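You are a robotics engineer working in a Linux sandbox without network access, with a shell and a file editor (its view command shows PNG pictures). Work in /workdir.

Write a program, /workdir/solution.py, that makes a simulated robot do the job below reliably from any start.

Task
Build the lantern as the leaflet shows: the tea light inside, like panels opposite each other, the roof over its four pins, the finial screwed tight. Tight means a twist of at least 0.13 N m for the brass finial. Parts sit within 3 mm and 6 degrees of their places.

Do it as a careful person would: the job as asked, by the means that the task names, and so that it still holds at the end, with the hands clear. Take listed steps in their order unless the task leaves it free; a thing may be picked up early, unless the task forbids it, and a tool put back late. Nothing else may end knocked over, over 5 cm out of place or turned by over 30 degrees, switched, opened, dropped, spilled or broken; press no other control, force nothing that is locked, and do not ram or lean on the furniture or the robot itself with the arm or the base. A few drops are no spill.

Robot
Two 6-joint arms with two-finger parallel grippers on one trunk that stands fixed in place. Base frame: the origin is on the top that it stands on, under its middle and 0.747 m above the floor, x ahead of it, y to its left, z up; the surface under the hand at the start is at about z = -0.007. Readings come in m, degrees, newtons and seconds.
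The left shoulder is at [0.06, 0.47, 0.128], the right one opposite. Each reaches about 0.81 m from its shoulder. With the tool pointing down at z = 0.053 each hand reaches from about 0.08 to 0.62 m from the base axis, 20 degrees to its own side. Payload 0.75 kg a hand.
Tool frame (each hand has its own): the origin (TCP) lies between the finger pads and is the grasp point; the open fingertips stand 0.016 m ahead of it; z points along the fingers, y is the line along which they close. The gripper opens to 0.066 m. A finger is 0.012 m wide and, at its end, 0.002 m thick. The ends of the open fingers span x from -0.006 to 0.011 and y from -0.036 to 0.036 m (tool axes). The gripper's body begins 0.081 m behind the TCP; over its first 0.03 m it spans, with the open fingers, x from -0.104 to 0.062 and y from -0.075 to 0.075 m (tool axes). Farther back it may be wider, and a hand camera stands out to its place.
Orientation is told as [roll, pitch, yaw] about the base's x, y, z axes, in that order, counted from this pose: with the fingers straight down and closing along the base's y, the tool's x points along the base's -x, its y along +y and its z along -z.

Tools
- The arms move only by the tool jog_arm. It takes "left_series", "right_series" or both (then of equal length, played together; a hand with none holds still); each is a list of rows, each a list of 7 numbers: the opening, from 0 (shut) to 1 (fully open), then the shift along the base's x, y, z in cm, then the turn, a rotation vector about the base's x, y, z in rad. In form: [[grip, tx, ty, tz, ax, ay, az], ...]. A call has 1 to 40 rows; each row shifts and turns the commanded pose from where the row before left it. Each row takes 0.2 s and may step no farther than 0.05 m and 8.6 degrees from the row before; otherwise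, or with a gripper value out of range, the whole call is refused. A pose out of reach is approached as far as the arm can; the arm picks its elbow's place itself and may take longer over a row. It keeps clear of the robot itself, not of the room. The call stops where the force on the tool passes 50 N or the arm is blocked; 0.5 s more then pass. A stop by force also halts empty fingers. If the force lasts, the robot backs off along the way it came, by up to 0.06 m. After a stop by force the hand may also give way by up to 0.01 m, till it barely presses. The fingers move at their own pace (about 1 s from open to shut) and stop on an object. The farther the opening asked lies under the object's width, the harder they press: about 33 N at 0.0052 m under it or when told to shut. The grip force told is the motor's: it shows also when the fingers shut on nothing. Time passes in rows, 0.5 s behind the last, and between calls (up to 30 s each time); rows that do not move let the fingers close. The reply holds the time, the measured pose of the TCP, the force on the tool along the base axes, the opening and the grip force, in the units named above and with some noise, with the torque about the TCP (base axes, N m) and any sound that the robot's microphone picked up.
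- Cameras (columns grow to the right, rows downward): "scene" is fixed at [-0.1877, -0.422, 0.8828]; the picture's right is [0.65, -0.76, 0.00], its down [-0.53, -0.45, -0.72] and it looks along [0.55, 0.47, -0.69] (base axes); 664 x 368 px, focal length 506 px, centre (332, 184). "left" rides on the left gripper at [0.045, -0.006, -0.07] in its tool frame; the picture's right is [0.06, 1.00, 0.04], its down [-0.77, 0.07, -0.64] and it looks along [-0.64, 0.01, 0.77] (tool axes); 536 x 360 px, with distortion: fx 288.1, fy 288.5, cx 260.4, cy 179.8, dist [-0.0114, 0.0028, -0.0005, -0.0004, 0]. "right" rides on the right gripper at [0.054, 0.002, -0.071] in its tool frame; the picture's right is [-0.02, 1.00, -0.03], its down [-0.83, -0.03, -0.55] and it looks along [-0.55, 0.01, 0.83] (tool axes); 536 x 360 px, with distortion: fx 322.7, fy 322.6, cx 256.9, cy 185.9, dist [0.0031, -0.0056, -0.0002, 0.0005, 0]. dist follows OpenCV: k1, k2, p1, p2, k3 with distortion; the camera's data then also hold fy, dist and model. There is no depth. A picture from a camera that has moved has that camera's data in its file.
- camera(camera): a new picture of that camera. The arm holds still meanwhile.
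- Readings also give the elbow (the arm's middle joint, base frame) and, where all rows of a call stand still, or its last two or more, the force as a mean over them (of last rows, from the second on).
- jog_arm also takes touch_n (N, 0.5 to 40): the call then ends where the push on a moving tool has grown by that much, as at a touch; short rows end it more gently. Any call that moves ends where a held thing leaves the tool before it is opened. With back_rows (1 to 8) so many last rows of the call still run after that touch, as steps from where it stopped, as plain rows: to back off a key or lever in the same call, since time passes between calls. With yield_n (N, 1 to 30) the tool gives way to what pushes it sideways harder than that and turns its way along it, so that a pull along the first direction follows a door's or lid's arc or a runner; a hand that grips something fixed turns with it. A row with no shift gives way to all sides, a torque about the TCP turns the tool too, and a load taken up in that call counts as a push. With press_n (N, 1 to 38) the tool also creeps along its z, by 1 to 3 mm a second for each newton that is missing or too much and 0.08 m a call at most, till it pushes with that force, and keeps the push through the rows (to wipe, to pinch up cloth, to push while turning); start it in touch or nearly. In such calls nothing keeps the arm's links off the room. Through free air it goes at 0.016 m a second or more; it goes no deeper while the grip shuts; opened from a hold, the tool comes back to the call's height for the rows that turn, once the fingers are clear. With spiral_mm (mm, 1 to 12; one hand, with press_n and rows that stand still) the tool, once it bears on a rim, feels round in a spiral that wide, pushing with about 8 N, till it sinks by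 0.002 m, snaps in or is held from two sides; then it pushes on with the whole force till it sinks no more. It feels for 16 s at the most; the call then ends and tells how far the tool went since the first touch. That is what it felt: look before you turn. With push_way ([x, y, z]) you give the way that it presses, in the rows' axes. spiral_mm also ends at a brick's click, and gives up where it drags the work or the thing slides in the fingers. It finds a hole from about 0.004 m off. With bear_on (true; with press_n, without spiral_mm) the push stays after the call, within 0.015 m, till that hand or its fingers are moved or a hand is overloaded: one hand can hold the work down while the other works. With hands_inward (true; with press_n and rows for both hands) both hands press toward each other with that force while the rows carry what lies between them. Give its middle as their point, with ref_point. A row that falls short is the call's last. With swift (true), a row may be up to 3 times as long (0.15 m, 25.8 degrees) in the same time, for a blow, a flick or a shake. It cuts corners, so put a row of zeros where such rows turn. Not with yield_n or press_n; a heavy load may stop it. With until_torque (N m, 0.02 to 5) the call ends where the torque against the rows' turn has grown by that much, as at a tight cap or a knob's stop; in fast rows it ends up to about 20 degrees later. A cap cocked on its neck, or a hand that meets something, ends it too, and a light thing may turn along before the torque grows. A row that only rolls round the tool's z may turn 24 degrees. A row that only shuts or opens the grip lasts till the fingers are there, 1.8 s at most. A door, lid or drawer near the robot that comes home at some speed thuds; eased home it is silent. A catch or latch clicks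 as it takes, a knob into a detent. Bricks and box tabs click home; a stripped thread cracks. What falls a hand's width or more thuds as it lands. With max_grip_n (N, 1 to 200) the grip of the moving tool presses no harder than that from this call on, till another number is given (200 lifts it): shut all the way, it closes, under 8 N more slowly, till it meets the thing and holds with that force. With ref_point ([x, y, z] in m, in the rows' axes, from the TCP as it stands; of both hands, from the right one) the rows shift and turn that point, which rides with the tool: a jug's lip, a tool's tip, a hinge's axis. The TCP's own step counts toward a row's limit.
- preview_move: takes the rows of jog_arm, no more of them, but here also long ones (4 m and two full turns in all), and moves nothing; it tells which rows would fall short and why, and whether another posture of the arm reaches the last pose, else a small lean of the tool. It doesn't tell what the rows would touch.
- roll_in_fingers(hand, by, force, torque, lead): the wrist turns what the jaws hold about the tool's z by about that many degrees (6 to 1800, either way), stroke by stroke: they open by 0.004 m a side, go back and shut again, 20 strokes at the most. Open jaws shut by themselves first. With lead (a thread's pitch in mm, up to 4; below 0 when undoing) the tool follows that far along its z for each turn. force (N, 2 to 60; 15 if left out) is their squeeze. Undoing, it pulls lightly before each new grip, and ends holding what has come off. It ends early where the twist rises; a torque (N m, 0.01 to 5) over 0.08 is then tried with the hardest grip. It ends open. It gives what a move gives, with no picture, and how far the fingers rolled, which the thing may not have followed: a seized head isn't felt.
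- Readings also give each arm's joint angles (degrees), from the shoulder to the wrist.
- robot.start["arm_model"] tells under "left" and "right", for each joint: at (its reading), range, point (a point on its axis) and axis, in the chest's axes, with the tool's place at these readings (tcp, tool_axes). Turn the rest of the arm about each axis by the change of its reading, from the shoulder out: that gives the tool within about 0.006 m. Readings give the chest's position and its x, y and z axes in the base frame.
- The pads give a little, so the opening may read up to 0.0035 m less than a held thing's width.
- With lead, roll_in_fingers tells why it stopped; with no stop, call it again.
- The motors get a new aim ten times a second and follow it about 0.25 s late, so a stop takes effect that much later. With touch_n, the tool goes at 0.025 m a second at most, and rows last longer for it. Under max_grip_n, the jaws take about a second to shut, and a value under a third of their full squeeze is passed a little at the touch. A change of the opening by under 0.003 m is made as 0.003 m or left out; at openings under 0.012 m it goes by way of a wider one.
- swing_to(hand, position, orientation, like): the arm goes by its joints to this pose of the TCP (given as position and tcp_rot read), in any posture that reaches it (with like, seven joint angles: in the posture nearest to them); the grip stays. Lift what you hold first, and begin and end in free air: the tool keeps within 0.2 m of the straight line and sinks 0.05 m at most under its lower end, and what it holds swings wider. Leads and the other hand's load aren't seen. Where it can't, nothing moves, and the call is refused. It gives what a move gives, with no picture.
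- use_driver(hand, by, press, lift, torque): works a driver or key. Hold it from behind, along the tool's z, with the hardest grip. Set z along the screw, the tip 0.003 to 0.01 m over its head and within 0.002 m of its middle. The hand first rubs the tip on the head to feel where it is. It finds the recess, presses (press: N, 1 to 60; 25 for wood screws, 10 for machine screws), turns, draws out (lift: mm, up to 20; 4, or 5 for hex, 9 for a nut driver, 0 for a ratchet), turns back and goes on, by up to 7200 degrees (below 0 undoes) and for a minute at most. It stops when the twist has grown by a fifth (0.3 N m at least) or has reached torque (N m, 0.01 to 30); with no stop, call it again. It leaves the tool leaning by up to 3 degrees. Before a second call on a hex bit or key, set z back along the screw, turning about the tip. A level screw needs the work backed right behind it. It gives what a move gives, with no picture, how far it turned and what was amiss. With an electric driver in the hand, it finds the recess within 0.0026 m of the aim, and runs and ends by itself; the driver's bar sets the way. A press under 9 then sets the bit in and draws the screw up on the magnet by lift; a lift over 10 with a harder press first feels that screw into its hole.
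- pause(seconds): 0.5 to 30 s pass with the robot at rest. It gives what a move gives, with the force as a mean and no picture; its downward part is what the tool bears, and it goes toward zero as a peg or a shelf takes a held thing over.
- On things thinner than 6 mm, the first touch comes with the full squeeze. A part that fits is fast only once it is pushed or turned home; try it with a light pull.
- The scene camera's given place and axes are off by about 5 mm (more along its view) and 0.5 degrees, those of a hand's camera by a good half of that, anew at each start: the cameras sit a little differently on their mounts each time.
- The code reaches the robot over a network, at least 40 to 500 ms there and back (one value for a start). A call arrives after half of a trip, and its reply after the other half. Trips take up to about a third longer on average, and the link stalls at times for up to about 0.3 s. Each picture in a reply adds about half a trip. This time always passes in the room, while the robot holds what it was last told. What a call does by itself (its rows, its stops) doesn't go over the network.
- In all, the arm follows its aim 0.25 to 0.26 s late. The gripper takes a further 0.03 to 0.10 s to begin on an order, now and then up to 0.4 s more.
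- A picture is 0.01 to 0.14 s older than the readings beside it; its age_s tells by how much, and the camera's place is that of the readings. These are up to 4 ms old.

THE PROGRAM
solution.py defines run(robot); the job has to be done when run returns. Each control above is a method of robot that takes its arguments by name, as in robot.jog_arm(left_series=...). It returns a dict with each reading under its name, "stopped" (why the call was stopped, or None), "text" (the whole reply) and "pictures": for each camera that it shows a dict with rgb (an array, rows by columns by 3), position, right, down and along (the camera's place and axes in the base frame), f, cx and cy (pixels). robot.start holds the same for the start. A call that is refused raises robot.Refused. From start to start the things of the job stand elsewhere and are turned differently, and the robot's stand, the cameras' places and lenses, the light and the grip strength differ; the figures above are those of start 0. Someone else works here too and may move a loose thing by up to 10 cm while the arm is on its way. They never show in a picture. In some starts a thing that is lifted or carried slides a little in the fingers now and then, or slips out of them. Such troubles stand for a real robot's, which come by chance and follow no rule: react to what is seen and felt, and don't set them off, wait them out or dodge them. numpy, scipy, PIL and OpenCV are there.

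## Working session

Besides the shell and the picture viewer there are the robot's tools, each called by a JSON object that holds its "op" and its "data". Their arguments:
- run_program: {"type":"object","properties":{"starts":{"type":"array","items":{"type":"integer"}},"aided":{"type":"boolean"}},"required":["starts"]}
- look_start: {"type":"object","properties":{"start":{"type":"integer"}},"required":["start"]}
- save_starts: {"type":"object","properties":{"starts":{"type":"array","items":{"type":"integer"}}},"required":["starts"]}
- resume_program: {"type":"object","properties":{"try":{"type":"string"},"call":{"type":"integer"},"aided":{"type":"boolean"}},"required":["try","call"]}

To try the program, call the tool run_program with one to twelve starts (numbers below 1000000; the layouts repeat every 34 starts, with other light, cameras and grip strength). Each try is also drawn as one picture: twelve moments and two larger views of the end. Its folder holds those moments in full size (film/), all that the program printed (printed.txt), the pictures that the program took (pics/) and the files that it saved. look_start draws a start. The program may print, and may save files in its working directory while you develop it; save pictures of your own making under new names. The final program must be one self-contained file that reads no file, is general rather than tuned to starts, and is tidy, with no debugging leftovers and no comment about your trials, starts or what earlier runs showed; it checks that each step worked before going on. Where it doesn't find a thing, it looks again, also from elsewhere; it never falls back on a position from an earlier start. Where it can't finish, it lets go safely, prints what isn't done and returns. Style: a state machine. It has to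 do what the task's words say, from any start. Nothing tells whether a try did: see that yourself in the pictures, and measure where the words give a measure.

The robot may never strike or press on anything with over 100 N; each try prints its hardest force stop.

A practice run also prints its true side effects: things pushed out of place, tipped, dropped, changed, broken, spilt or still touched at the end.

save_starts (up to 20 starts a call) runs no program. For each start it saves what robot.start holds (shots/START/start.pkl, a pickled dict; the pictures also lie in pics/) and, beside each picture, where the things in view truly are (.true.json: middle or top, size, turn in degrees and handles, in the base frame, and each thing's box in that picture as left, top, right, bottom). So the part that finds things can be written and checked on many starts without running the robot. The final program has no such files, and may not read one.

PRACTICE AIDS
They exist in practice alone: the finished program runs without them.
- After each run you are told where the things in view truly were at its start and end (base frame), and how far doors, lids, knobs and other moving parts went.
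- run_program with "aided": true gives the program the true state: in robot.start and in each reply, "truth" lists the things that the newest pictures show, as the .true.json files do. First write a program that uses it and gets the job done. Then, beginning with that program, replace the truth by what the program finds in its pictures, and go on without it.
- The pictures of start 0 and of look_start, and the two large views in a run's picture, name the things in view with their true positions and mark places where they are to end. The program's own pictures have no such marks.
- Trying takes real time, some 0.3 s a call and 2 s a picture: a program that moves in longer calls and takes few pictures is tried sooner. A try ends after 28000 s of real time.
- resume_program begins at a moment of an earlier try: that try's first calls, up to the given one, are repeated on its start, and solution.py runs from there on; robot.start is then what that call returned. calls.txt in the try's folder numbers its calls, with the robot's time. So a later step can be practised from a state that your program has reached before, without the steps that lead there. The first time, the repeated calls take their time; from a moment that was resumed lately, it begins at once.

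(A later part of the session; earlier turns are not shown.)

View /workdir/view/a.jpg

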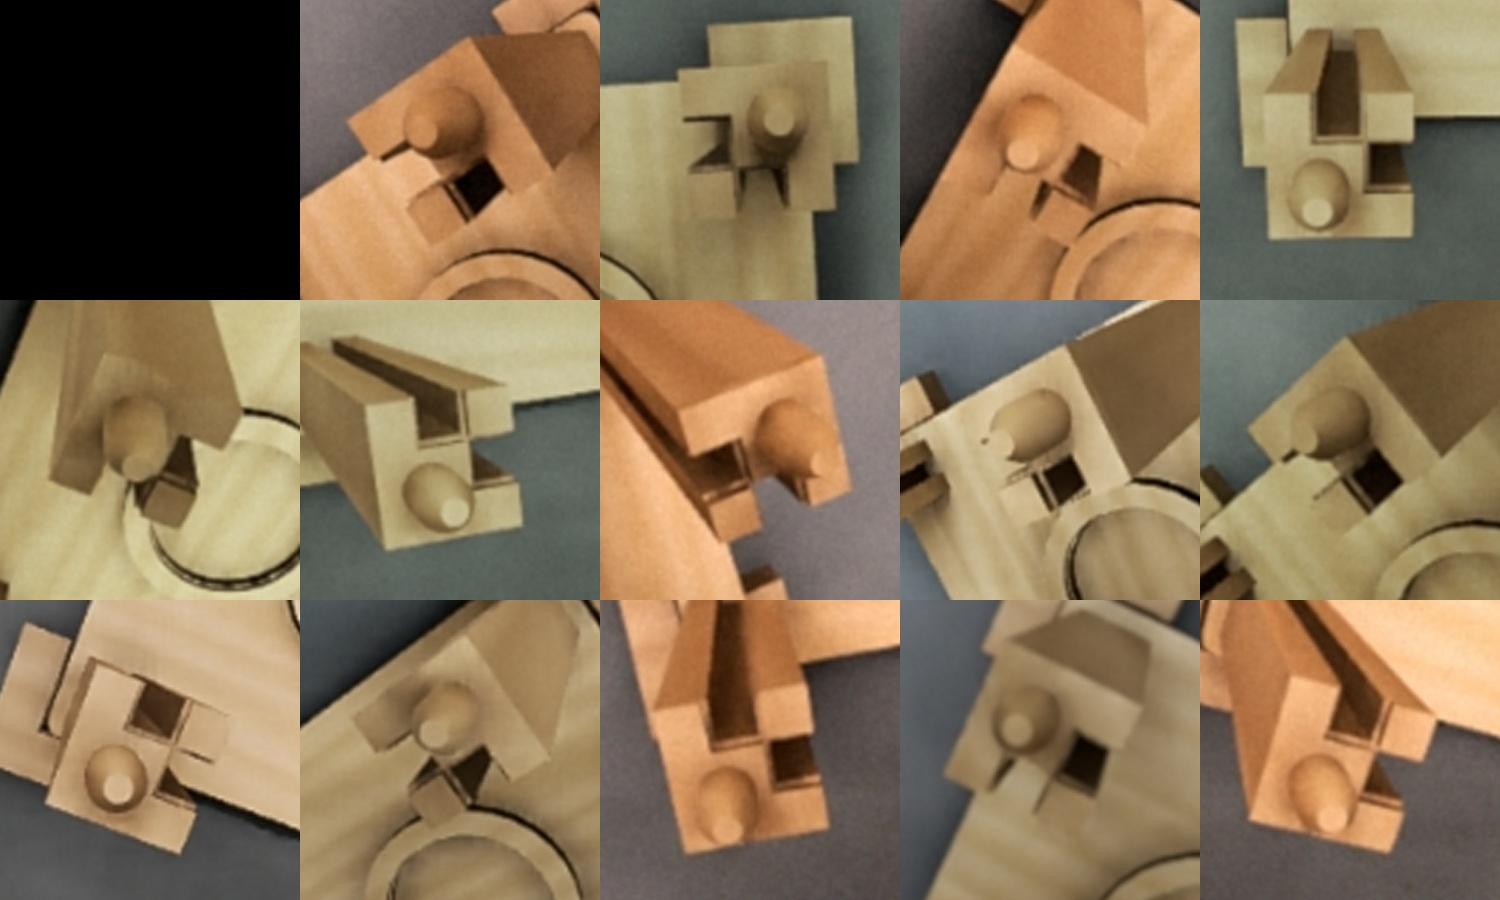

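```bash
cd /workdir && wc -l src/*.py exp/*.py tools/*.py && cat src/a_base.py
```

```text
  173 src/a_base.py
  335 src/b_vision.py
   26 src/c_parts.py
   59 src/d_fingers.py
  226 src/e_arm.py
  139 src/f_world.py
  139 src/g_sight.py
   47 exp/e1.py
   40 exp/e2.py
   16 exp/e3.py
   31 exp/e4.py
   25 exp/logger.py
    3 tools/build.py
   80 tools/common.py
   16 tools/lay.py
   15 tools/mont.py
 1370 total
import itertools

import cv2
import numpy as np
from scipy.spatial.distance import cdist
from scipy.spatial.transform import Rotation

MM = 0.001
X, Y, Z = np.eye(3)
DOWN = np.diag([-1.0, 1.0, -1.0])


# ---------------------------------------------------------------- geometry

def turn(vector):
    """Rotation matrix of a rotation vector in radians."""
    return cv2.Rodrigues(np.asarray(vector, float).reshape(3, 1))[0]


def turn_of(matrix):
    """Rotation vector of a rotation matrix."""
    return cv2.Rodrigues(np.array(matrix[:3, :3]))[0].ravel()


def about(axis, degrees):
    return turn(np.asarray(axis, float) * np.radians(degrees))


def pose(position=(0, 0, 0), axes=None):
    result = np.eye(4)
    result[:3, 3] = position
    if axes is not None:
        result[:3, :3] = axes
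    return result


def inverse(p):
    return pose(-p[:3, :3].T @ p[:3, 3], p[:3, :3].T)


def carry(p, points):
    """Points taken from a pose's own axes into its parent's."""
    return np.asarray(points, float) @ p[:3, :3].T + p[:3, 3]


def shifted(p, shift):
    return pose(p[:3, 3] + shift, p[:3, :3])


def gap_between(a, b):
    """Shift and rotation vector, in the parent's axes, that lead from pose a to pose b."""
    return b[:3, 3] - a[:3, 3], turn_of(b[:3, :3] @ a[:3, :3].T)


def stepped(p, shift, vector):
    return pose(p[:3, 3] + shift, turn(vector) @ p[:3, :3])


def unit(v):
    return np.asarray(v, float) / np.linalg.norm(v, axis=-1, keepdims=True)


def norm(v):
    return float(np.linalg.norm(v))


def wrap(degrees, period=360.0):
    return (degrees + period / 2) % period - period / 2


def heading(v):
    return float(np.degrees(np.arctan2(v[1], v[0])))


def angle_about(axis, a, b):
    """Radians about an axis that take the direction a to b."""
    return np.arctan2(np.linalg.det([axis, a, b]), a @ b - (a @ axis) * (b @ axis))


def hand_axes(yaw, lean=0.0):
    """Tool axes with the camera facing along yaw and the fingers leaning that way by lean."""
    return about(Z, yaw) @ about(Y, -lean) @ DOWN


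# -------------------------------------------------------------- kinematics

class Kinematics:
    """The six joints of one arm, in radians."""

    USED = [0, 1, 3, 4, 5, 6]

    def __init__(self, start, side):
        model = start["arm_model"][side]
        chest = pose(start["chest position"], np.array(start["chest axes"]).T)
        self.zero = np.radians(model["at"])[self.USED]
        self.limits = np.radians(model["range"])[self.USED]
        self.points = carry(chest, np.array(model["point"])[self.USED])
        self.axes = unit(np.array(model["axis"])[self.USED] @ chest[:3, :3].T)
        axes = Rotation.from_matrix(np.array(model["tool_axes"]).T).as_matrix()
        self.tool = chest @ pose(model["tcp"], axes)
        self.shoulder = self.points[1]
        self.wrist = carry(inverse(self.tool), self.points[4])
        self.upper = norm(self.points[2] - self.points[1])
        self.fore = norm(self.points[4] - self.points[2])

    def chain(self, q):
        """The tool's pose, and every joint's point and axis."""
        total, points, axes = np.eye(4), [], []
        for point, axis, angle in zip(self.points, self.axes, q - self.zero):
            points.append(carry(total, point))
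            axes.append(total[:3, :3] @ axis)
            spin = turn(axis * angle)
            total = total @ pose(point - spin @ point, spin)
        return total @ self.tool, np.array(points), np.array(axes)

    def forward(self, q):
        return self.chain(q)[0]

    def jacobian(self, q):
        tool, points, axes = self.chain(q)
        return tool, np.vstack([np.cross(axes, tool[:3, 3] - points).T, axes.T])

    def slack(self, tool):
        """How much farther from the shoulder the wrist could be at this pose."""
        return self.upper + self.fore - norm(carry(tool, self.wrist) - self.shoulder)

    def solve(self, tool):
        """Joint angles for a pose, with the elbow up and the wrist bent as at the start; or None."""
        reach = carry(tool, self.wrist) - self.shoulder
        if not 0.1 < norm(reach) < self.upper + self.fore:
            return None
        axes = self.axes
        upper, fore = self.points[2] - self.shoulder, self.points[4] - self.points[2]
        change = np.zeros(6)
        change[0] = angle_about(axes[0], upper + fore, reach)
        bend = np.arccos((reach @ reach - self.upper ** 2 - self.fore ** 2) / (2 * self.upper * self.fore))
        change[2] = bend - angle_about(axes[2], upper, fore)
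        waist = turn(axes[0] * change[0])
        change[1] = angle_about(axes[1], upper + turn(axes[2] * change[2]) @ fore, waist.T @ reach)
        rest = (waist @ turn(axes[1] * (change[1] + change[2]))).T @ tool[:3, :3] @ self.tool[:3, :3].T
        bent = angle_about(axes[4], axes[3], axes[5])
        change[4] = np.sign(bent) * np.arccos(np.clip(axes[3] @ rest @ axes[5], -1, 1)) - bent
        pitch = turn(axes[4] * change[4])
        change[3] = angle_about(axes[3], pitch @ axes[5], rest @ axes[5])
        change[5] = angle_about(axes[5], axes[4], (turn(axes[3] * change[3]) @ pitch).T @ rest @ axes[4])
        return wrap(self.zero + change, 2 * np.pi)

    def polish(self, q, tool):
        """Roughly known joint angles, made to agree with a pose."""
        now, jacobian = self.jacobian(q)
        weight = np.r_[[0.0001] * 3, [0.001] * 3] ** -2.0
        miss = np.concatenate(gap_between(now, tool))
        return q + np.linalg.solve(jacobian.T * weight @ jacobian + 1e6 * np.eye(6), jacobian.T @ (weight * miss))

    def weight_torques(self, q):
        tool, points, axes = self.chain(q)
        masses = ((0.8, 0.3 * points[1] + 0.7 * points[2], 2), (0.75, (points[2] + points[4]) / 2, 3),
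                  (1.0, carry(tool, [-0.005, 0, -0.11]), 6))
        levers = sum(mass * (centre - points) * (np.arange(6) < count)[:, None] for mass, centre, count in masses)
        return 9.81 * (axes[:, 1] * levers[:, 0] - axes[:, 0] * levers[:, 1])

    def margin(self, q):
        """Degrees to the nearest joint limit."""
        return float(np.degrees(min((q - self.limits[:, 0]).min(), (self.limits[:, 1] - q).min())))


def read_pose(reply, side):
    axes = Rotation.from_euler("xyz", reply[side + "_tcp_rot"], degrees=True).as_matrix() @ DOWN
    return pose(reply[side + "_position"], axes)


def read_joints(reply, side):
    return np.radians(reply[side + "_joint angles"])[Kinematics.USED]
```

```bash
cd /workdir && cat src/b_vision.py src/c_parts.py
```

```text
# ---------------------------------------------------------------- pictures

def ramp(value, low, high):
    return np.clip((value - low) / (high - low), 0.0, 1.0).astype(np.float32)


def lookup(image, uv):
    """Values of an image at a two-dimensional array of pixel positions."""
    uv = np.asarray(uv, np.float32)
    return cv2.remap(image, uv[..., 0], uv[..., 1], cv2.INTER_LINEAR, borderMode=cv2.BORDER_REPLICATE)


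class Picture:
    """One camera picture with its lens and its place as the robot tells it."""

    def __init__(self, data):
        self.rgb = np.asarray(data["rgb"], np.float32)
        self.height, self.width = self.rgb.shape[:2]
        self.focal = np.array([data["f"], data.get("fy", data["f"])], float)
        self.centre = np.array([data["cx"], data["cy"]], float) - 0.5
        self.dist = np.array(data.get("dist", np.zeros(5)), float)
        axes = Rotation.from_matrix(np.array([data["right"], data["down"], data["along"]]).T)
        self.told = pose(data["position"], axes.as_matrix())
        self.free = np.ones((self.height, self.width), np.uint8)
        self.maps = {}

    def project(self, points):
        x, y = (points[..., :2] / np.maximum(points[..., 2:], 0.004)).clip(-3, 3).T
        k1, k2, p1, p2, k3 = self.dist
        r = np.minimum(x * x + y * y, 2.0)
        gain = 1 + r * (k1 + r * (k2 + r * k3))
        bent = np.array([x * gain + 2 * p1 * x * y + p2 * (r + 2 * x * x),
                         y * gain + 2 * p2 * x * y + p1 * (r + 2 * y * y)]).T
        return bent * self.focal + self.centre

    def rays(self, uv):
        uv = np.asarray(uv, float)
        ray = np.concatenate([(uv - self.centre) / self.focal, np.ones(uv.shape[:-1] + (1,))], -1)
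        for _ in range(4):
            ray[..., :2] += (uv - self.project(ray)) / self.focal
        return unit(ray)

    def holds(self, uv):
        return ((uv >= 3) & (uv <= [self.width - 4, self.height - 4])).all(-1)

    def shows(self, uv):
        inside = self.holds(uv)
        column, row = np.where(inside[..., None], uv, 0).round().astype(int).T
        return inside & (self.free[row, column].T > 0)

    def paint(self, canvas, points, value):
        """Fill the hull of some points, given in the camera's axes."""
        if (points[:, 2] > 0.004).any():
            hull = cv2.convexHull((self.project(points) * 16).astype(np.int32))
            cv2.fillConvexPoly(canvas, hull, value, shift=4)

    def likeness(self, stuff):
        """For each pixel, from 0 to 1, how much it looks like that stuff."""
        if not self.maps:
            self.maps = colour_maps(self.rgb)
        return self.maps[stuff]


def colour_maps(rgb):
    soft = cv2.GaussianBlur(rgb, (0, 0), 0.8)
    coarse = soft[::4, ::4].reshape(-1, 3)
    level = coarse.min(1)
    pale = coarse[(level >= np.percentile(level, 75)) & (coarse.max(1) < 252)]
    white = np.median(pale, 0) if len(pale) else np.full(3, 250.0)
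    r, g, b = np.moveaxis(np.log(soft / white + 0.04), 2, 0)
    return {
        "wood": ramp(r - b, 0.02, 0.22) * ramp(g - b, -0.02, 0.08) * ramp(r - g, 0.75, 0.55),
        "star": ramp(r - g, 0.3, 0.7) * ramp(r - 2 * g + b, 0.1, 0.4),
        "fir": ramp(g - r, 0.2, 0.45) * ramp(g - b, 0.05, 0.2),
        "dark": ramp(np.maximum(r, np.maximum(g, b)), -0.8, -1.4),
    }


# ------------------------------------------------------------------ shapes

class Shape:
    """A thing's edges, as sample points, and the convex solids that it is made of. Built in mm."""

    def __init__(self, stuff, spacing=2.5):
        self.stuff = stuff
        self.spacing = spacing
        self.edges = np.zeros((0, 13))
        self.corners = []
        self.planes = np.zeros((0, 10, 4))

    def edge(self, a, b, normal, other):
        a, b = np.asarray(a, float), np.asarray(b, float)
        count = max(1, round(norm(b - a) / self.spacing))
        points = a + (b - a) * ((np.arange(count) + 0.5) / count)[:, None]
        rest = np.r_[unit(b - a), normal, other, np.dot(normal, other) < 0.8]
        self.edges = np.vstack([self.edges, np.c_[points * MM, np.tile(rest, (count, 1))]])

    def prism(self, outline, low, high, foot=True):
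        """The edges of an outline drawn up along z; it runs anticlockwise, or clockwise for a hole."""
        points = np.c_[outline, np.zeros(len(outline))]
        following = np.roll(points, -1, 0)
        normals = unit(np.cross(following - points, Z))
        for i, (a, b) in enumerate(zip(points, following)):
            self.edge(a + high * Z, b + high * Z, Z, normals[i])
            self.edge(a + low * Z, a + high * Z, normals[i - 1], normals[i])
            if foot:
                self.edge(a + low * Z, b + low * Z, -Z, normals[i])

    def lathe(self, profile, centre=(0, 0), sides=32):
        """The edges of a (radius, height) profile, given from the bottom up, spun about z."""
        def normal(i, angle):
            if i < 0 or i >= len(profile) - 1:
                return -Z if i < 0 else Z
            (r0, z0), (r1, z1) = profile[i], profile[i + 1]
            return unit([(z1 - z0) * np.cos(angle), (z1 - z0) * np.sin(angle), r0 - r1])

        def point(i, angle):
            r, z = profile[i]
            return centre[0] + r * np.cos(angle), centre[1] + r * np.sin(angle), z

        step = 2 * np.pi / sides
        for i, angle in itertools.product(range(len(profile)), np.arange(sides) * step):
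            middle = angle + step / 2
            self.edge(point(i, angle), point(i, angle + step), normal(i - 1, middle), normal(i, middle))
            if i:
                self.edge(point(i - 1, angle), point(i, angle),
                          normal(i - 1, middle - step), normal(i - 1, middle))

    def solid(self, outline, low, high):
        """A convex prism of up to eight sides that hides what lies behind it."""
        points = np.c_[outline, np.zeros(len(outline))]
        normals = unit(np.cross(np.roll(points, -1, 0) - points, Z))
        planes = np.vstack([np.c_[normals, (normals * points).sum(1) * MM],
                            np.r_[Z, high * MM], np.r_[-Z, -low * MM]])
        self.planes = np.concatenate([self.planes, np.resize(planes, (1, 10, 4))])
        self.corners.append(np.vstack([points + low * Z, points + high * Z]) * MM)

    def moved(self, place, scale=1.0):
        """The same shape, scaled and then put at a place in its own axes."""
        other = Shape(self.stuff)
        other.edges = (self.edges[:, :12].reshape(-1, 4, 3) @ place[:3, :3].T).reshape(-1, 12)
        other.edges = np.c_[carry(place, self.edges[:, :3] * scale), other.edges[:, 3:], self.edges[:, 12]]
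        other.corners = [carry(place, corners * scale) for corners in self.corners]
        other.planes = carry_planes(place, self.planes * [1, 1, 1, scale])
        return other

    def cloud(self):
        """Points spread through the solids, a finger's width apart."""
        points = []
        for corners in self.corners:
            spans = [np.linspace(a, b, int((b - a) / 0.016) + 2) for a, b in zip(corners.min(0), corners.max(0))]
            points += itertools.product(*spans)
        points = np.array(points)
        return np.vstack([points[distances(self.planes, points).min(0) < 0.0005], *self.corners])

    def hides(self, eye, points, short=0.0006):
        """Which points lie behind this shape as seen from the eye, all in the shape's axes."""
        way = points - eye
        start = (self.planes[..., 3] - 0.00005 - self.planes[..., :3] @ eye)[..., None].astype(np.float32)
        rate = (self.planes[..., :3] @ way.T).astype(np.float32)
        rate[np.abs(rate) < 1e-9] = 1e-9
        crossing = start / rate
        enter = np.where(rate < 0, crossing, 0).max(1)
        leave = np.where(rate > 0, crossing, 9).min(1)
        return (enter < np.minimum(leave, 1 - short / np.linalg.norm(way, axis=1))).any(0)

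    def mask(self, picture, place):
        canvas = np.zeros((picture.height, picture.width), np.float32)
        for corners in self.corners:
            picture.paint(canvas, carry(place, corners), 1.0)
        return canvas

    def visible(self, picture, place, others=()):
        """Points and directions of the edges that show at this place in the camera's axes."""
        eye = inverse(place)[:3, 3]
        way = eye - self.edges[:, :3]
        first, second = (way * self.edges[:, 6:9]).sum(1) > 0, (way * self.edges[:, 9:12]).sum(1) > 0
        edges = self.edges[np.where(self.edges[:, 12] > 0, first | second, first ^ second)]
        seen = carry(place, edges[:, :3])
        edges = edges[(seen[:, 2] > 0.02) & picture.shows(picture.project(seen))]
        edges = edges[~self.hides(eye, edges[:, :3])]
        for shape, where in others:
            back = inverse(where)
            edges = edges[~shape.hides(back[:3, 3], carry(back @ place, edges[:, :3]), 0.002)]
        return edges[:, :3], edges[:, 3:6]


def carry_planes(place, planes):
    normals = planes[..., :3] @ place[:3, :3].T
    return np.concatenate([normals, planes[..., 3:] + normals @ place[:3, 3:]], -1)


def distances(planes, points):
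    """For each convex solid and each point, how far outside it lies at least."""
    return (planes[..., :3] @ points.T - planes[..., 3:]).max(1)


def box(x0, x1, y0, y1):
    return np.array([(x0, y0), (x1, y0), (x1, y1), (x0, y1)], float)


def circle(radius, sides=8, centre=(0, 0)):
    angles = np.arange(sides) * 2 * np.pi / sides
    return np.c_[np.cos(angles), np.sin(angles)] * radius + centre


def quarters(outline):
    return [np.asarray(outline, float) @ about(Z, 90 * k)[:2, :2].T for k in range(4)]


# ------------------------------------------------------------ edge fitting

def across(picture, points, ways):
    """Pixel positions of edge points given in the camera's axes, and the edges' normals there."""
    uv = picture.project(points)
    along = picture.project(points + ways * 0.0005) - uv
    return uv, unit(np.c_[along[:, 1], -along[:, 0]] + 1e-9)


def find_edges(image, uv, normals, reach, falling=False):
    """Offset along each normal of the likeliest edge within reach, and its strength."""
    offsets = np.arange(-reach - 1.5, reach + 1.6, 0.5)
    line = uv[:, None] + normals[:, None] * offsets[:, None]
    beside = normals[:, None, ::-1] * [1, -1]
    profile = sum(lookup(image, line + beside * k) for k in (-1, 0, 1)).reshape(len(uv), len(offsets), -1) / 3
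    slope = (profile[:, :-4] + profile[:, 1:-3] - profile[:, 3:-1] - profile[:, 4:]) / 2
    slope = slope[..., 0].clip(0) if falling else np.sqrt((slope ** 2).mean(2))
    before, here, after = slope[:, :-2], slope[:, 1:-1], slope[:, 2:]
    offsets = offsets[3:-3]
    score = ((here >= before) & (here > after)) * np.sqrt(here) * np.exp(-(offsets / reach) ** 2)
    best = (np.arange(len(uv)), score.argmax(1))
    bend = np.minimum(before[best] - 2 * here[best] + after[best], -1e-6)
    offset = offsets[best[1]] + (0.25 * (before[best] - after[best]) / bend).clip(-0.5, 0.5)
    return offset, here[best] * (score[best] > 0)


def twist(step):
    return pose(step[:3], turn(step[3:]))


def twist_of(p):
    return np.r_[p[:3, 3], cv2.Rodrigues(p[:3, :3])[0].ravel()]


def edge_jacobian(picture, place, points, normals):
    """Pixels that edge points move along their normals for a small twist of the shape."""
    seen = carry(place, points)
    scaled = normals * picture.focal / seen[:, 2:]
    pull = np.c_[scaled, -(scaled * seen[:, :2]).sum(1) / seen[:, 2]] @ place[:3, :3]
    return np.c_[pull, np.cross(points, pull)]


class Fit:
    """A shape's place in a picture: the pose in the camera's axes and how well the edges fix it."""

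    def __init__(self, picture, shape, guess, spread, others=()):
        self.picture, self.shape, self.others = picture, shape, others
        self.guess = self.place = guess
        self.prior = np.linalg.inv(spread)
        self.information = np.zeros((6, 6))
        self.pull = np.zeros(6)
        self.count, self.support = 0, 0.0

    def blockers(self):
        """The other things, which move along with this one as the view is corrected."""
        change = self.place @ inverse(self.guess)
        return [(shape, change @ where) for shape, where in self.others]

    def slide(self, reach, spins=(0,)):
        """Shift the outline in the picture to where it covers the most of its stuff."""
        picture = self.picture
        known = picture.free.astype(np.float32)
        stuff = (picture.likeness(self.shape.stuff) - 0.5) * known
        stuff = cv2.resize(stuff, None, fx=0.5, fy=0.5, interpolation=cv2.INTER_AREA)
        pad = int(reach / 2) + 1
        stuff = cv2.copyMakeBorder(stuff, pad, pad, pad, pad, cv2.BORDER_CONSTANT, value=0)
        best, start = -np.inf, self.place
        for spin in spins:
            place = start @ pose(axes=about(Z, spin))
            mask = cv2.resize(self.shape.mask(picture, place), None, fx=0.5, fy=0.5, interpolation=cv2.INTER_AREA)
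            if mask.sum() < 4:
                continue
            scores = cv2.matchTemplate(stuff, mask - 0.85 * cv2.GaussianBlur(mask, (0, 0), 3.5), cv2.TM_CCORR)
            _, score, _, spot = cv2.minMaxLoc(scores)
            if score > best:
                middle = 2 * np.argwhere(mask > 0).mean(0)[::-1]
                old, new = picture.rays([middle, middle + 2 * (np.array(spot) - pad)])
                best, self.place = score, pose(axes=turn(np.cross(old, new))) @ place
        return self

    def hug(self, reaches=(10, 7, 5, 3)):
        """Draw the outline onto the border of its stuff."""
        for reach in reaches:
            points, ways = self.shape.visible(self.picture, self.place, self.blockers())
            if len(points) < 8:
                break
            uv, normals = across(self.picture, carry(self.place, points), ways @ self.place[:3, :3].T)
            mask = self.shape.mask(self.picture, self.place)
            behind, ahead = lookup(mask, uv + normals * np.array([-2.0, 2.0])[:, None, None])
            rim = np.abs(behind - ahead) > 0.8
            if rim.sum() < 8:
                break
            normals = normals[rim] * np.sign(behind - ahead)[rim, None]
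            offset, strength = find_edges(self.picture.likeness(self.shape.stuff), uv[rim], normals, reach, True)
            self.adjust(points[rim], uv[rim], normals, offset, ramp(strength, 0.08, 0.3), 0.35 * reach)
        return self

    def sharpen(self, reaches=(3, 2, 1.5)):
        """Draw all edges onto the nearest edges of the picture."""
        points, ways = self.shape.visible(self.picture, self.place, self.blockers())
        if len(points) < 8:
            self.count, self.support = 0, 0.0
            return self
        for reach in reaches:
            uv, normals = across(self.picture, carry(self.place, points), ways @ self.place[:3, :3].T)
            offset, strength = find_edges(self.picture.rgb, uv, normals, reach)
            self.adjust(points, uv, normals, offset, ramp(strength, 3.0, 14.0), 0.3 * reach)
        return self

    def adjust(self, points, uv, normals, offset, trust, tolerance):
        target = (uv * normals).sum(1) + offset
        noise = 1.5 * tolerance * max(1.0, len(points) / 150) ** 0.5
        for _ in range(5):
            miss = target - (self.picture.project(carry(self.place, points)) * normals).sum(1)
            weight = trust / (1 + (miss / tolerance) ** 2) / noise ** 2
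            jacobian = edge_jacobian(self.picture, self.place, points, normals)
            self.information = jacobian.T @ (jacobian * weight[:, None])
            pull = jacobian.T @ (weight * miss)
            step = np.linalg.solve(self.information + self.prior,
                                   pull + self.prior @ twist_of(inverse(self.place) @ self.guess))
            self.place = self.place @ twist(step)
            self.pull = pull - self.information @ step
        self.count = len(points)
        self.support = float(np.mean((np.abs(miss) < 0.8) * (trust > 0.2)))
        self.matches = points, normals, target, trust, miss
# ------------------------------------------------------------------- parts

def frame_shape(a=54.38, b=39.70, s0=45.02, s1=49.12, d=44.38, zt=114.5, zf=16.03, p=48.98, h0=69.79, h1=38.19, zh=9.07,
                r0=19.88, r1=25.47, zr=20.8, pr=3.14, zp=124.25, w=58.0):
    shape = Shape("wood", 3.0)
    shape.prism(box(-w, w, -w, w), 0, zf)
    shape.solid(box(-w, w, -w, w), 0, zf)
    shape.prism(circle(r1, 40), zf, zr, foot=False)
    shape.prism(circle(r0, 40)[::-1], zf, zr, foot=False)
    for outline in quarters([(a, b), (a, a), (b, a), (b, s1), (d, s1), (d, d), (s1, d), (s1, b)]):
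        shape.prism(outline, zf, zt)
    for outline in quarters(box(b, s0, b, s0)):
        shape.prism(outline, zf, zt)
    for outline in quarters(box(b, a, b, a)):
        shape.solid(outline, zf, zt)
    for centre in quarters((p, p)):
        shape.lathe([(pr, zt), (pr * 0.93, zt + 4), (pr * 0.5, zp)], centre, 8)
        shape.solid(circle(pr * 0.7, 8, centre), zt, zp - 1)
    for outline in quarters([(h0, h1), (h0, h0), (h1, h0), (h1, w - 1), (w - 1, w - 1), (w - 1, h1)]):
        shape.prism(outline, 0, zh)
    for outline in quarters(box(h1, h0, h1, h0)):
        shape.solid(outline, 0, zh)
    return shape


FRAME = frame_shape()
```

```bash
cd /workdir && cat src/d_fingers.py src/e_arm.py
```

```text
# ----------------------------------------------------------------- fingers

FINGERS = {
    -1: np.array([[26, -45, -42], [26, -2, -42], [18.17, -23.76, -33.89], [8.26, -1.63, 15.83],
                  [7.98, -0.06, 16.26], [-1.72, 0.02, 16.1], [-20.7, -5.36, -35.91]]),
    1: np.array([[26, 45, -42], [26, 2, -42], [17.9, 23.93, -33.7], [8.02, 1.87, 16.04],
                 [7.99, -0.03, 16.13], [-1.83, -0.06, 16.15], [-20.77, 5.18, -35.83]]),
}
FINGER_EDGES = [(2, 3, np.linspace(0.3, 0.97, 24)), (4, 5, np.linspace(0.15, 0.85, 8)),
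                (5, 6, np.linspace(0.04, 0.9, 24))]


def finger_points(sign, gap):
    return FINGERS[sign] * MM + sign * gap / 2 * Y


def finger_edges(gap):
    """Points on both fingers' outlines in the tool's axes, and directions that keep the finger on one side."""
    points, ways = [], []
    for sign, (i, j, shares) in itertools.product(FINGERS, FINGER_EDGES):
        corners = finger_points(sign, gap)
        points.append(corners[i] + np.outer(shares, corners[j] - corners[i]))
        ways.append(np.tile(-sign * unit(corners[j] - corners[i]), (len(shares), 1)))
    return np.vstack(points), np.vstack(ways)


def mask_fingers(picture, mount, gap, margin=4):
    for sign in FINGERS:
        corners = finger_points(sign, gap)
        behind = corners[[0, 1, 6]] * [0, 1, 0] + [-0.04, sign * 0.006, -0.05]
        for hull in (np.vstack([corners[2:], behind]), np.vstack([corners[:2], behind])):
            picture.paint(picture.free, carry(inverse(mount), hull), 0)
    picture.free = cv2.erode(picture.free, np.ones((2 * margin + 1,) * 2, np.uint8))


def fit_mount(views, told):
    """The camera's true pose on the tool, from the fingers' outlines in (picture, gap) views."""
    place = guess = inverse(told)
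    prior = np.diag(np.r_[[0.004] * 3, [np.radians(0.3)] * 3] ** -2.0)
    support = 0.0
    for reach in (28, 20, 12, 7, 4, 2.5, 2):
        found = []
        for picture, gap in views:
            points, ways = finger_edges(gap)
            uv, normals = across(picture, carry(place, points), ways @ place[:3, :3].T)
            image = picture.likeness("dark") if reach > 5 else -picture.rgb.mean(2) / 60
            offset, strength = find_edges(image, uv, normals, reach, True)
            found.append((picture, points, normals, (uv * normals).sum(1) + offset,
                          ramp(strength, 0.08, 0.3) * picture.holds(uv)))
        for _ in range(4):
            miss = np.concatenate([t - (p.project(carry(place, x)) * n).sum(1) for p, x, n, t, _ in found])
            jacobian = np.vstack([edge_jacobian(p, place, x, n) for p, x, n, _, _ in found])
            trust = np.concatenate([f[4] for f in found])
            weight = trust / (1 + (miss / (0.3 * reach)) ** 2) / (0.4 * reach) ** 2
            step = np.linalg.solve(jacobian.T @ (jacobian * weight[:, None]) + prior,
                                   jacobian.T @ (weight * miss) + prior @ twist_of(inverse(place) @ guess))
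            place = place @ twist(step)
            support = float(np.mean((np.abs(miss) < 0.8) & (trust > 0.2)))
    return inverse(place), support
# -------------------------------------------------------------------- arms

FULL_GAP = 0.066
FRICTION = np.radians([0.13, 1.0, 0.42, 0.1, 0.14, 0.11])
ERROR_SPREAD = np.r_[np.radians([0.7, 0.7, 1.2, 2.5, 1.6, 3.0]), np.radians([0.04, 0.2, 0.25, 0.2]),
                     np.radians([0.1, 0.1]), [0.0005, 0.0004, 0.0007], np.radians([0.15, 0.15, 0.15])]


class Trouble(Exception):
    """A step did not work; the state machine decides what comes next."""


class Arm:
    """One arm: where it truly is, and moves that make up for friction and sag."""

    def __init__(self, robot, side):
        self.robot, self.side = robot, side
        self.sign = 1 if side == "left" else -1
        self.model = Kinematics(robot.start, side)
        self.errors = np.zeros(len(ERROR_SPREAD))
        self.read(robot.start)
        self.command = read_pose(robot.start, side)
        self.sag = np.radians([0, 0.5, 0, 0, 0, 0])
        self.aim, self.lead = self.q, np.zeros(6)
        self.grip = 1.0
        self.told_mount = inverse(self.model.forward(self.q)) @ Picture(robot.start["pictures"][side]).told
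        self.mount = self.told_mount
        self.load = self.hold = None
        self.home = self.model.solve(pose((0.27, 0.42 * self.sign, 0.27), hand_axes(-15 * self.sign, 10)))

    def read(self, reply):
        self.q = self.model.polish(read_joints(reply, self.side), read_pose(reply, self.side))
        self.gap = reply[self.side + "_finger_gap"]
        self.force = np.array(reply[self.side + "_wrist_force"])
        self.torque = np.array(reply[self.side + "_wrist_torque"])
        self.stopped = reply["stopped"]

    def bends(self, q, errors):
        return errors[:6] + np.r_[0, errors[6:10], 0] * self.model.weight_torques(q)

    def stand(self, errors):
        foot = self.model.points[0]
        return pose(foot, turn([*errors[10:12], 0])) @ pose(-foot)

    def tool_at(self, q, errors=None):
        errors = self.errors if errors is None else errors
        return self.stand(errors) @ self.model.forward(q + self.bends(q, errors)) @ twist(errors[12:])

    @property
    def tool(self):
        return self.tool_at(self.q)

    def joints_for(self, tool, slack=0.012, margin=4.0):
        """The readings at which the tool truly has this pose; None if it is out of easy reach."""
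        plain = inverse(self.stand(self.errors)) @ tool @ inverse(twist(self.errors[12:]))
        q = self.model.solve(plain) if self.model.slack(plain) > slack else None
        if q is None or q[4] < 0.2:
            return None
        q = q - self.bends(q - self.errors[:6], self.errors)
        return q if self.model.margin(q) > margin else None

    def reach(self, tool):
        q = self.joints_for(tool, 0.003, 0.5)
        if q is None:
            raise Trouble(f"out of the {self.side} arm's reach")
        return q

    def look(self):
        """A picture from this hand's camera, with the camera's true place."""
        for _ in range(3):
            picture = Picture(self.robot.camera(camera=self.side)["pictures"][self.side])
            shift, vector = gap_between(self.model.forward(self.q) @ self.told_mount, picture.told)
            if norm(shift) + 0.1 * norm(vector) < 0.0014:
                break
            self.rest(3)
        picture.q = self.q = self.model.polish(self.q, picture.told @ inverse(self.told_mount))
        picture.place = self.tool @ self.mount
        picture.arm = self
        mask_fingers(picture, self.mount, self.gap)
        return picture

    def rows_for(self, shift, vector=(0, 0, 0)):
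        """Rows that shift and turn the commanded pose; keeps count of how far each aim leads its joint."""
        count = int(max(norm(shift) / 0.048, norm(vector) / 0.145)) + 1
        shift, vector = np.round(np.divide(shift, count), 5), np.round(np.divide(vector, count), 4)
        self.command = stepped(self.command, shift * count, vector * count)
        aim = self.model.solve(self.command)
        if aim is not None:
            self.aim, self.lead = aim, (self.lead + aim - self.aim).clip(-FRICTION, FRICTION)
        return [[self.grip, *(shift * 100).tolist(), *vector.tolist()]] * count

    def rows_to(self, aim):
        return self.rows_for(*gap_between(self.command, self.model.forward(aim)))

    def still(self, count):
        return [[self.grip, 0, 0, 0, 0, 0, 0]] * count

    def send(self, rows, **options):
        for first in range(0, len(rows), 40):
            self.read(self.robot.jog_arm(**{self.side + "_series": rows[first:first + 40]}, **options))
            if self.stopped:
                self.command, self.aim = self.model.forward(self.q), self.q
                raise Trouble(f"the {self.side} arm was stopped: {self.stopped}")

    def rest(self, count=1, **options):
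        self.send(self.still(count), **options)

    def follow(self, path, free=True):
        """Go through a list of joint angles, one row each, aiming past each joint's friction."""
        rows, before = [], self.q
        for q in path:
            moving = np.abs(q - before) > np.where(np.sign(q - before) * self.lead > 0.8 * FRICTION, 0, 0.002)
            lead = np.where(moving, np.sign(q - before) * FRICTION, self.lead)
            if np.abs(lead - self.lead).max() > 0.006 and not (free and rows):
                rows += self.rows_to(before - self.sag + 0.1 * self.lead + 0.9 * lead)
            before = np.where(moving, q, before)
            rows += self.rows_to(before - self.sag + lead)
        self.send(rows + self.still(1))
        if free:
            self.learn_sag()

    def learn_sag(self):
        self.sag = self.q - self.aim + self.lead

    def through(self, postures, step):
        """Joint angles along straight lines between postures, the tool going about a step at a time."""
        path = []
        for a, b in zip(postures, postures[1:]):
            tools = [self.model.forward(q) for q in np.linspace(a, b, 4)]
            pieces = [gap_between(*pair) for pair in zip(tools, tools[1:])]
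            length = 3 * max(max(norm(shift), 0.32 * norm(vector)) for shift, vector in pieces)
            path += list(np.linspace(a, b, int(max(length, 0.2 * np.abs(b - a).max()) / step) + 2)[1:])
        return path

    def line_to(self, goal, step=0.02):
        """Joint angles along the straight way to a pose."""
        start = self.tool
        shift, vector = gap_between(start, goal)
        count = int(max(norm(shift) / step, norm(vector) / (5 * step))) + 1
        return [self.reach(stepped(start, shift * k / count, vector * k / count)) for k in range(1, count + 1)]

    def move(self, goal, step=0.02, free=True):
        """Go straight to a pose; in free air, what is missed is put down to sag."""
        self.follow(self.line_to(goal, step), free)

    def glide(self, *shifts):
        self.send([row for shift in shifts for row in self.rows_for(shift)] + self.still(1))

    def align(self, goal, point, within, tries=10):
        """Come down to a pose by the same way each time, so that friction acts alike, till it is met.

        The miss is judged at a point that rides with the tool."""
        inward = unit((self.model.shoulder - goal[:3, 3]) * [1, 1, 0])
        aside = 0.013 * inward + 0.004 * np.cross(Z, inward)
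        shift, vector, count = np.zeros(3), np.zeros(3), 0
        self.follow([self.reach(shifted(goal, way)) for way in (0.01 * Z + aside, 0.01 * Z, 0.005 * Z, 0 * Z)])
        for _ in range(tries):
            wiggle = 0.02 * unit(vector) if vector.any() else vector
            self.send(self.rows_for(0.01 * Z) + self.rows_for(aside + shift, vector + wiggle)
                      + self.rows_for(0 * Z, -wiggle) + self.rows_for(-0.7 * aside) + self.rows_for(-0.3 * aside)
                      + self.rows_for(-0.006 * Z) + self.rows_for(-0.004 * Z) + self.still(1))
            self.learn_sag()
            shift, vector = gap_between(self.tool, goal)
            if norm(vector * [0.5, 0.5, 1]) > 15 * within:
                count = 0
                continue
            miss = carry(goal, point) - carry(self.tool, point)
            if norm(miss * [1, 1, 0.2]) < within:
                return True
            count += 1
            shift, vector = miss / min(count, 3), np.zeros(3)
        return False

    def set_gap(self, gap, force=200):
        self.grip = float(np.clip(gap / FULL_GAP, 0, 1))
        self.rest(2, max_grip_n=force)


class Calibration:
    """Both arms' joint errors, the parts' scale and the frame's place, from pictures of the frame."""

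    def __init__(self, arms, frame):
        self.arms = arms
        self.first = frame
        self.spread = np.r_[0.03, 0.03, 0.008, 0.2, 0.03, ERROR_SPREAD, ERROR_SPREAD]
        self.values = np.zeros(len(self.spread))
        self.views = []

    def frame(self, values=None):
        values = self.values if values is None else values
        return self.first @ twist(np.r_[values[:3], 0, 0, values[3]])

    def columns(self, arm):
        return 5 + len(ERROR_SPREAD) * self.arms.index(arm) + np.arange(len(ERROR_SPREAD))

    def add(self, fit):
        slop = np.diag(np.r_[[0.0002] * 3, [0.0007] * 3] ** 2)
        weight = np.linalg.inv(np.linalg.inv(fit.information + 1e-3 * np.eye(6)) + slop)
        self.views.append((fit.picture.arm, fit.picture.q, fit.place, np.linalg.cholesky(weight).T))

    def expected(self, arm, q, values=None):
        """Where a frame of the drawn size would have to stand before the camera to look like the real one."""
        values = self.values if values is None else values
        seen = inverse(arm.tool_at(q, values[self.columns(arm)]) @ arm.mount) @ self.frame(values)
        seen[:3, 3] /= 1 + values[4]
        return seen

    def residual(self, view, values):
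        arm, q, place, root = view
        return root @ twist_of(inverse(place) @ self.expected(arm, q, values))

    def solve(self, rounds=2):
        for _ in range(rounds):
            matrix, pull = np.diag(self.spread ** -2.0), -self.values / self.spread ** 2
            for view in self.views:
                columns = np.r_[np.arange(5), self.columns(view[0])]
                residual = self.residual(view, self.values)
                nudged = self.values + 1e-4 * np.eye(len(self.values))[columns]
                jacobian = np.array([self.residual(view, v) - residual for v in nudged]).T / 1e-4
                weight = 1 / max(1.0, norm(residual) / 4)
                matrix[np.ix_(columns, columns)] += weight * jacobian.T @ jacobian
                pull[columns] -= weight * jacobian.T @ residual
            self.values = self.values + np.linalg.solve(matrix, pull)
        for arm in self.arms:
            arm.errors = self.values[self.columns(arm)]
        return float(np.median([norm(self.residual(view, self.values)) for view in self.views]))
```

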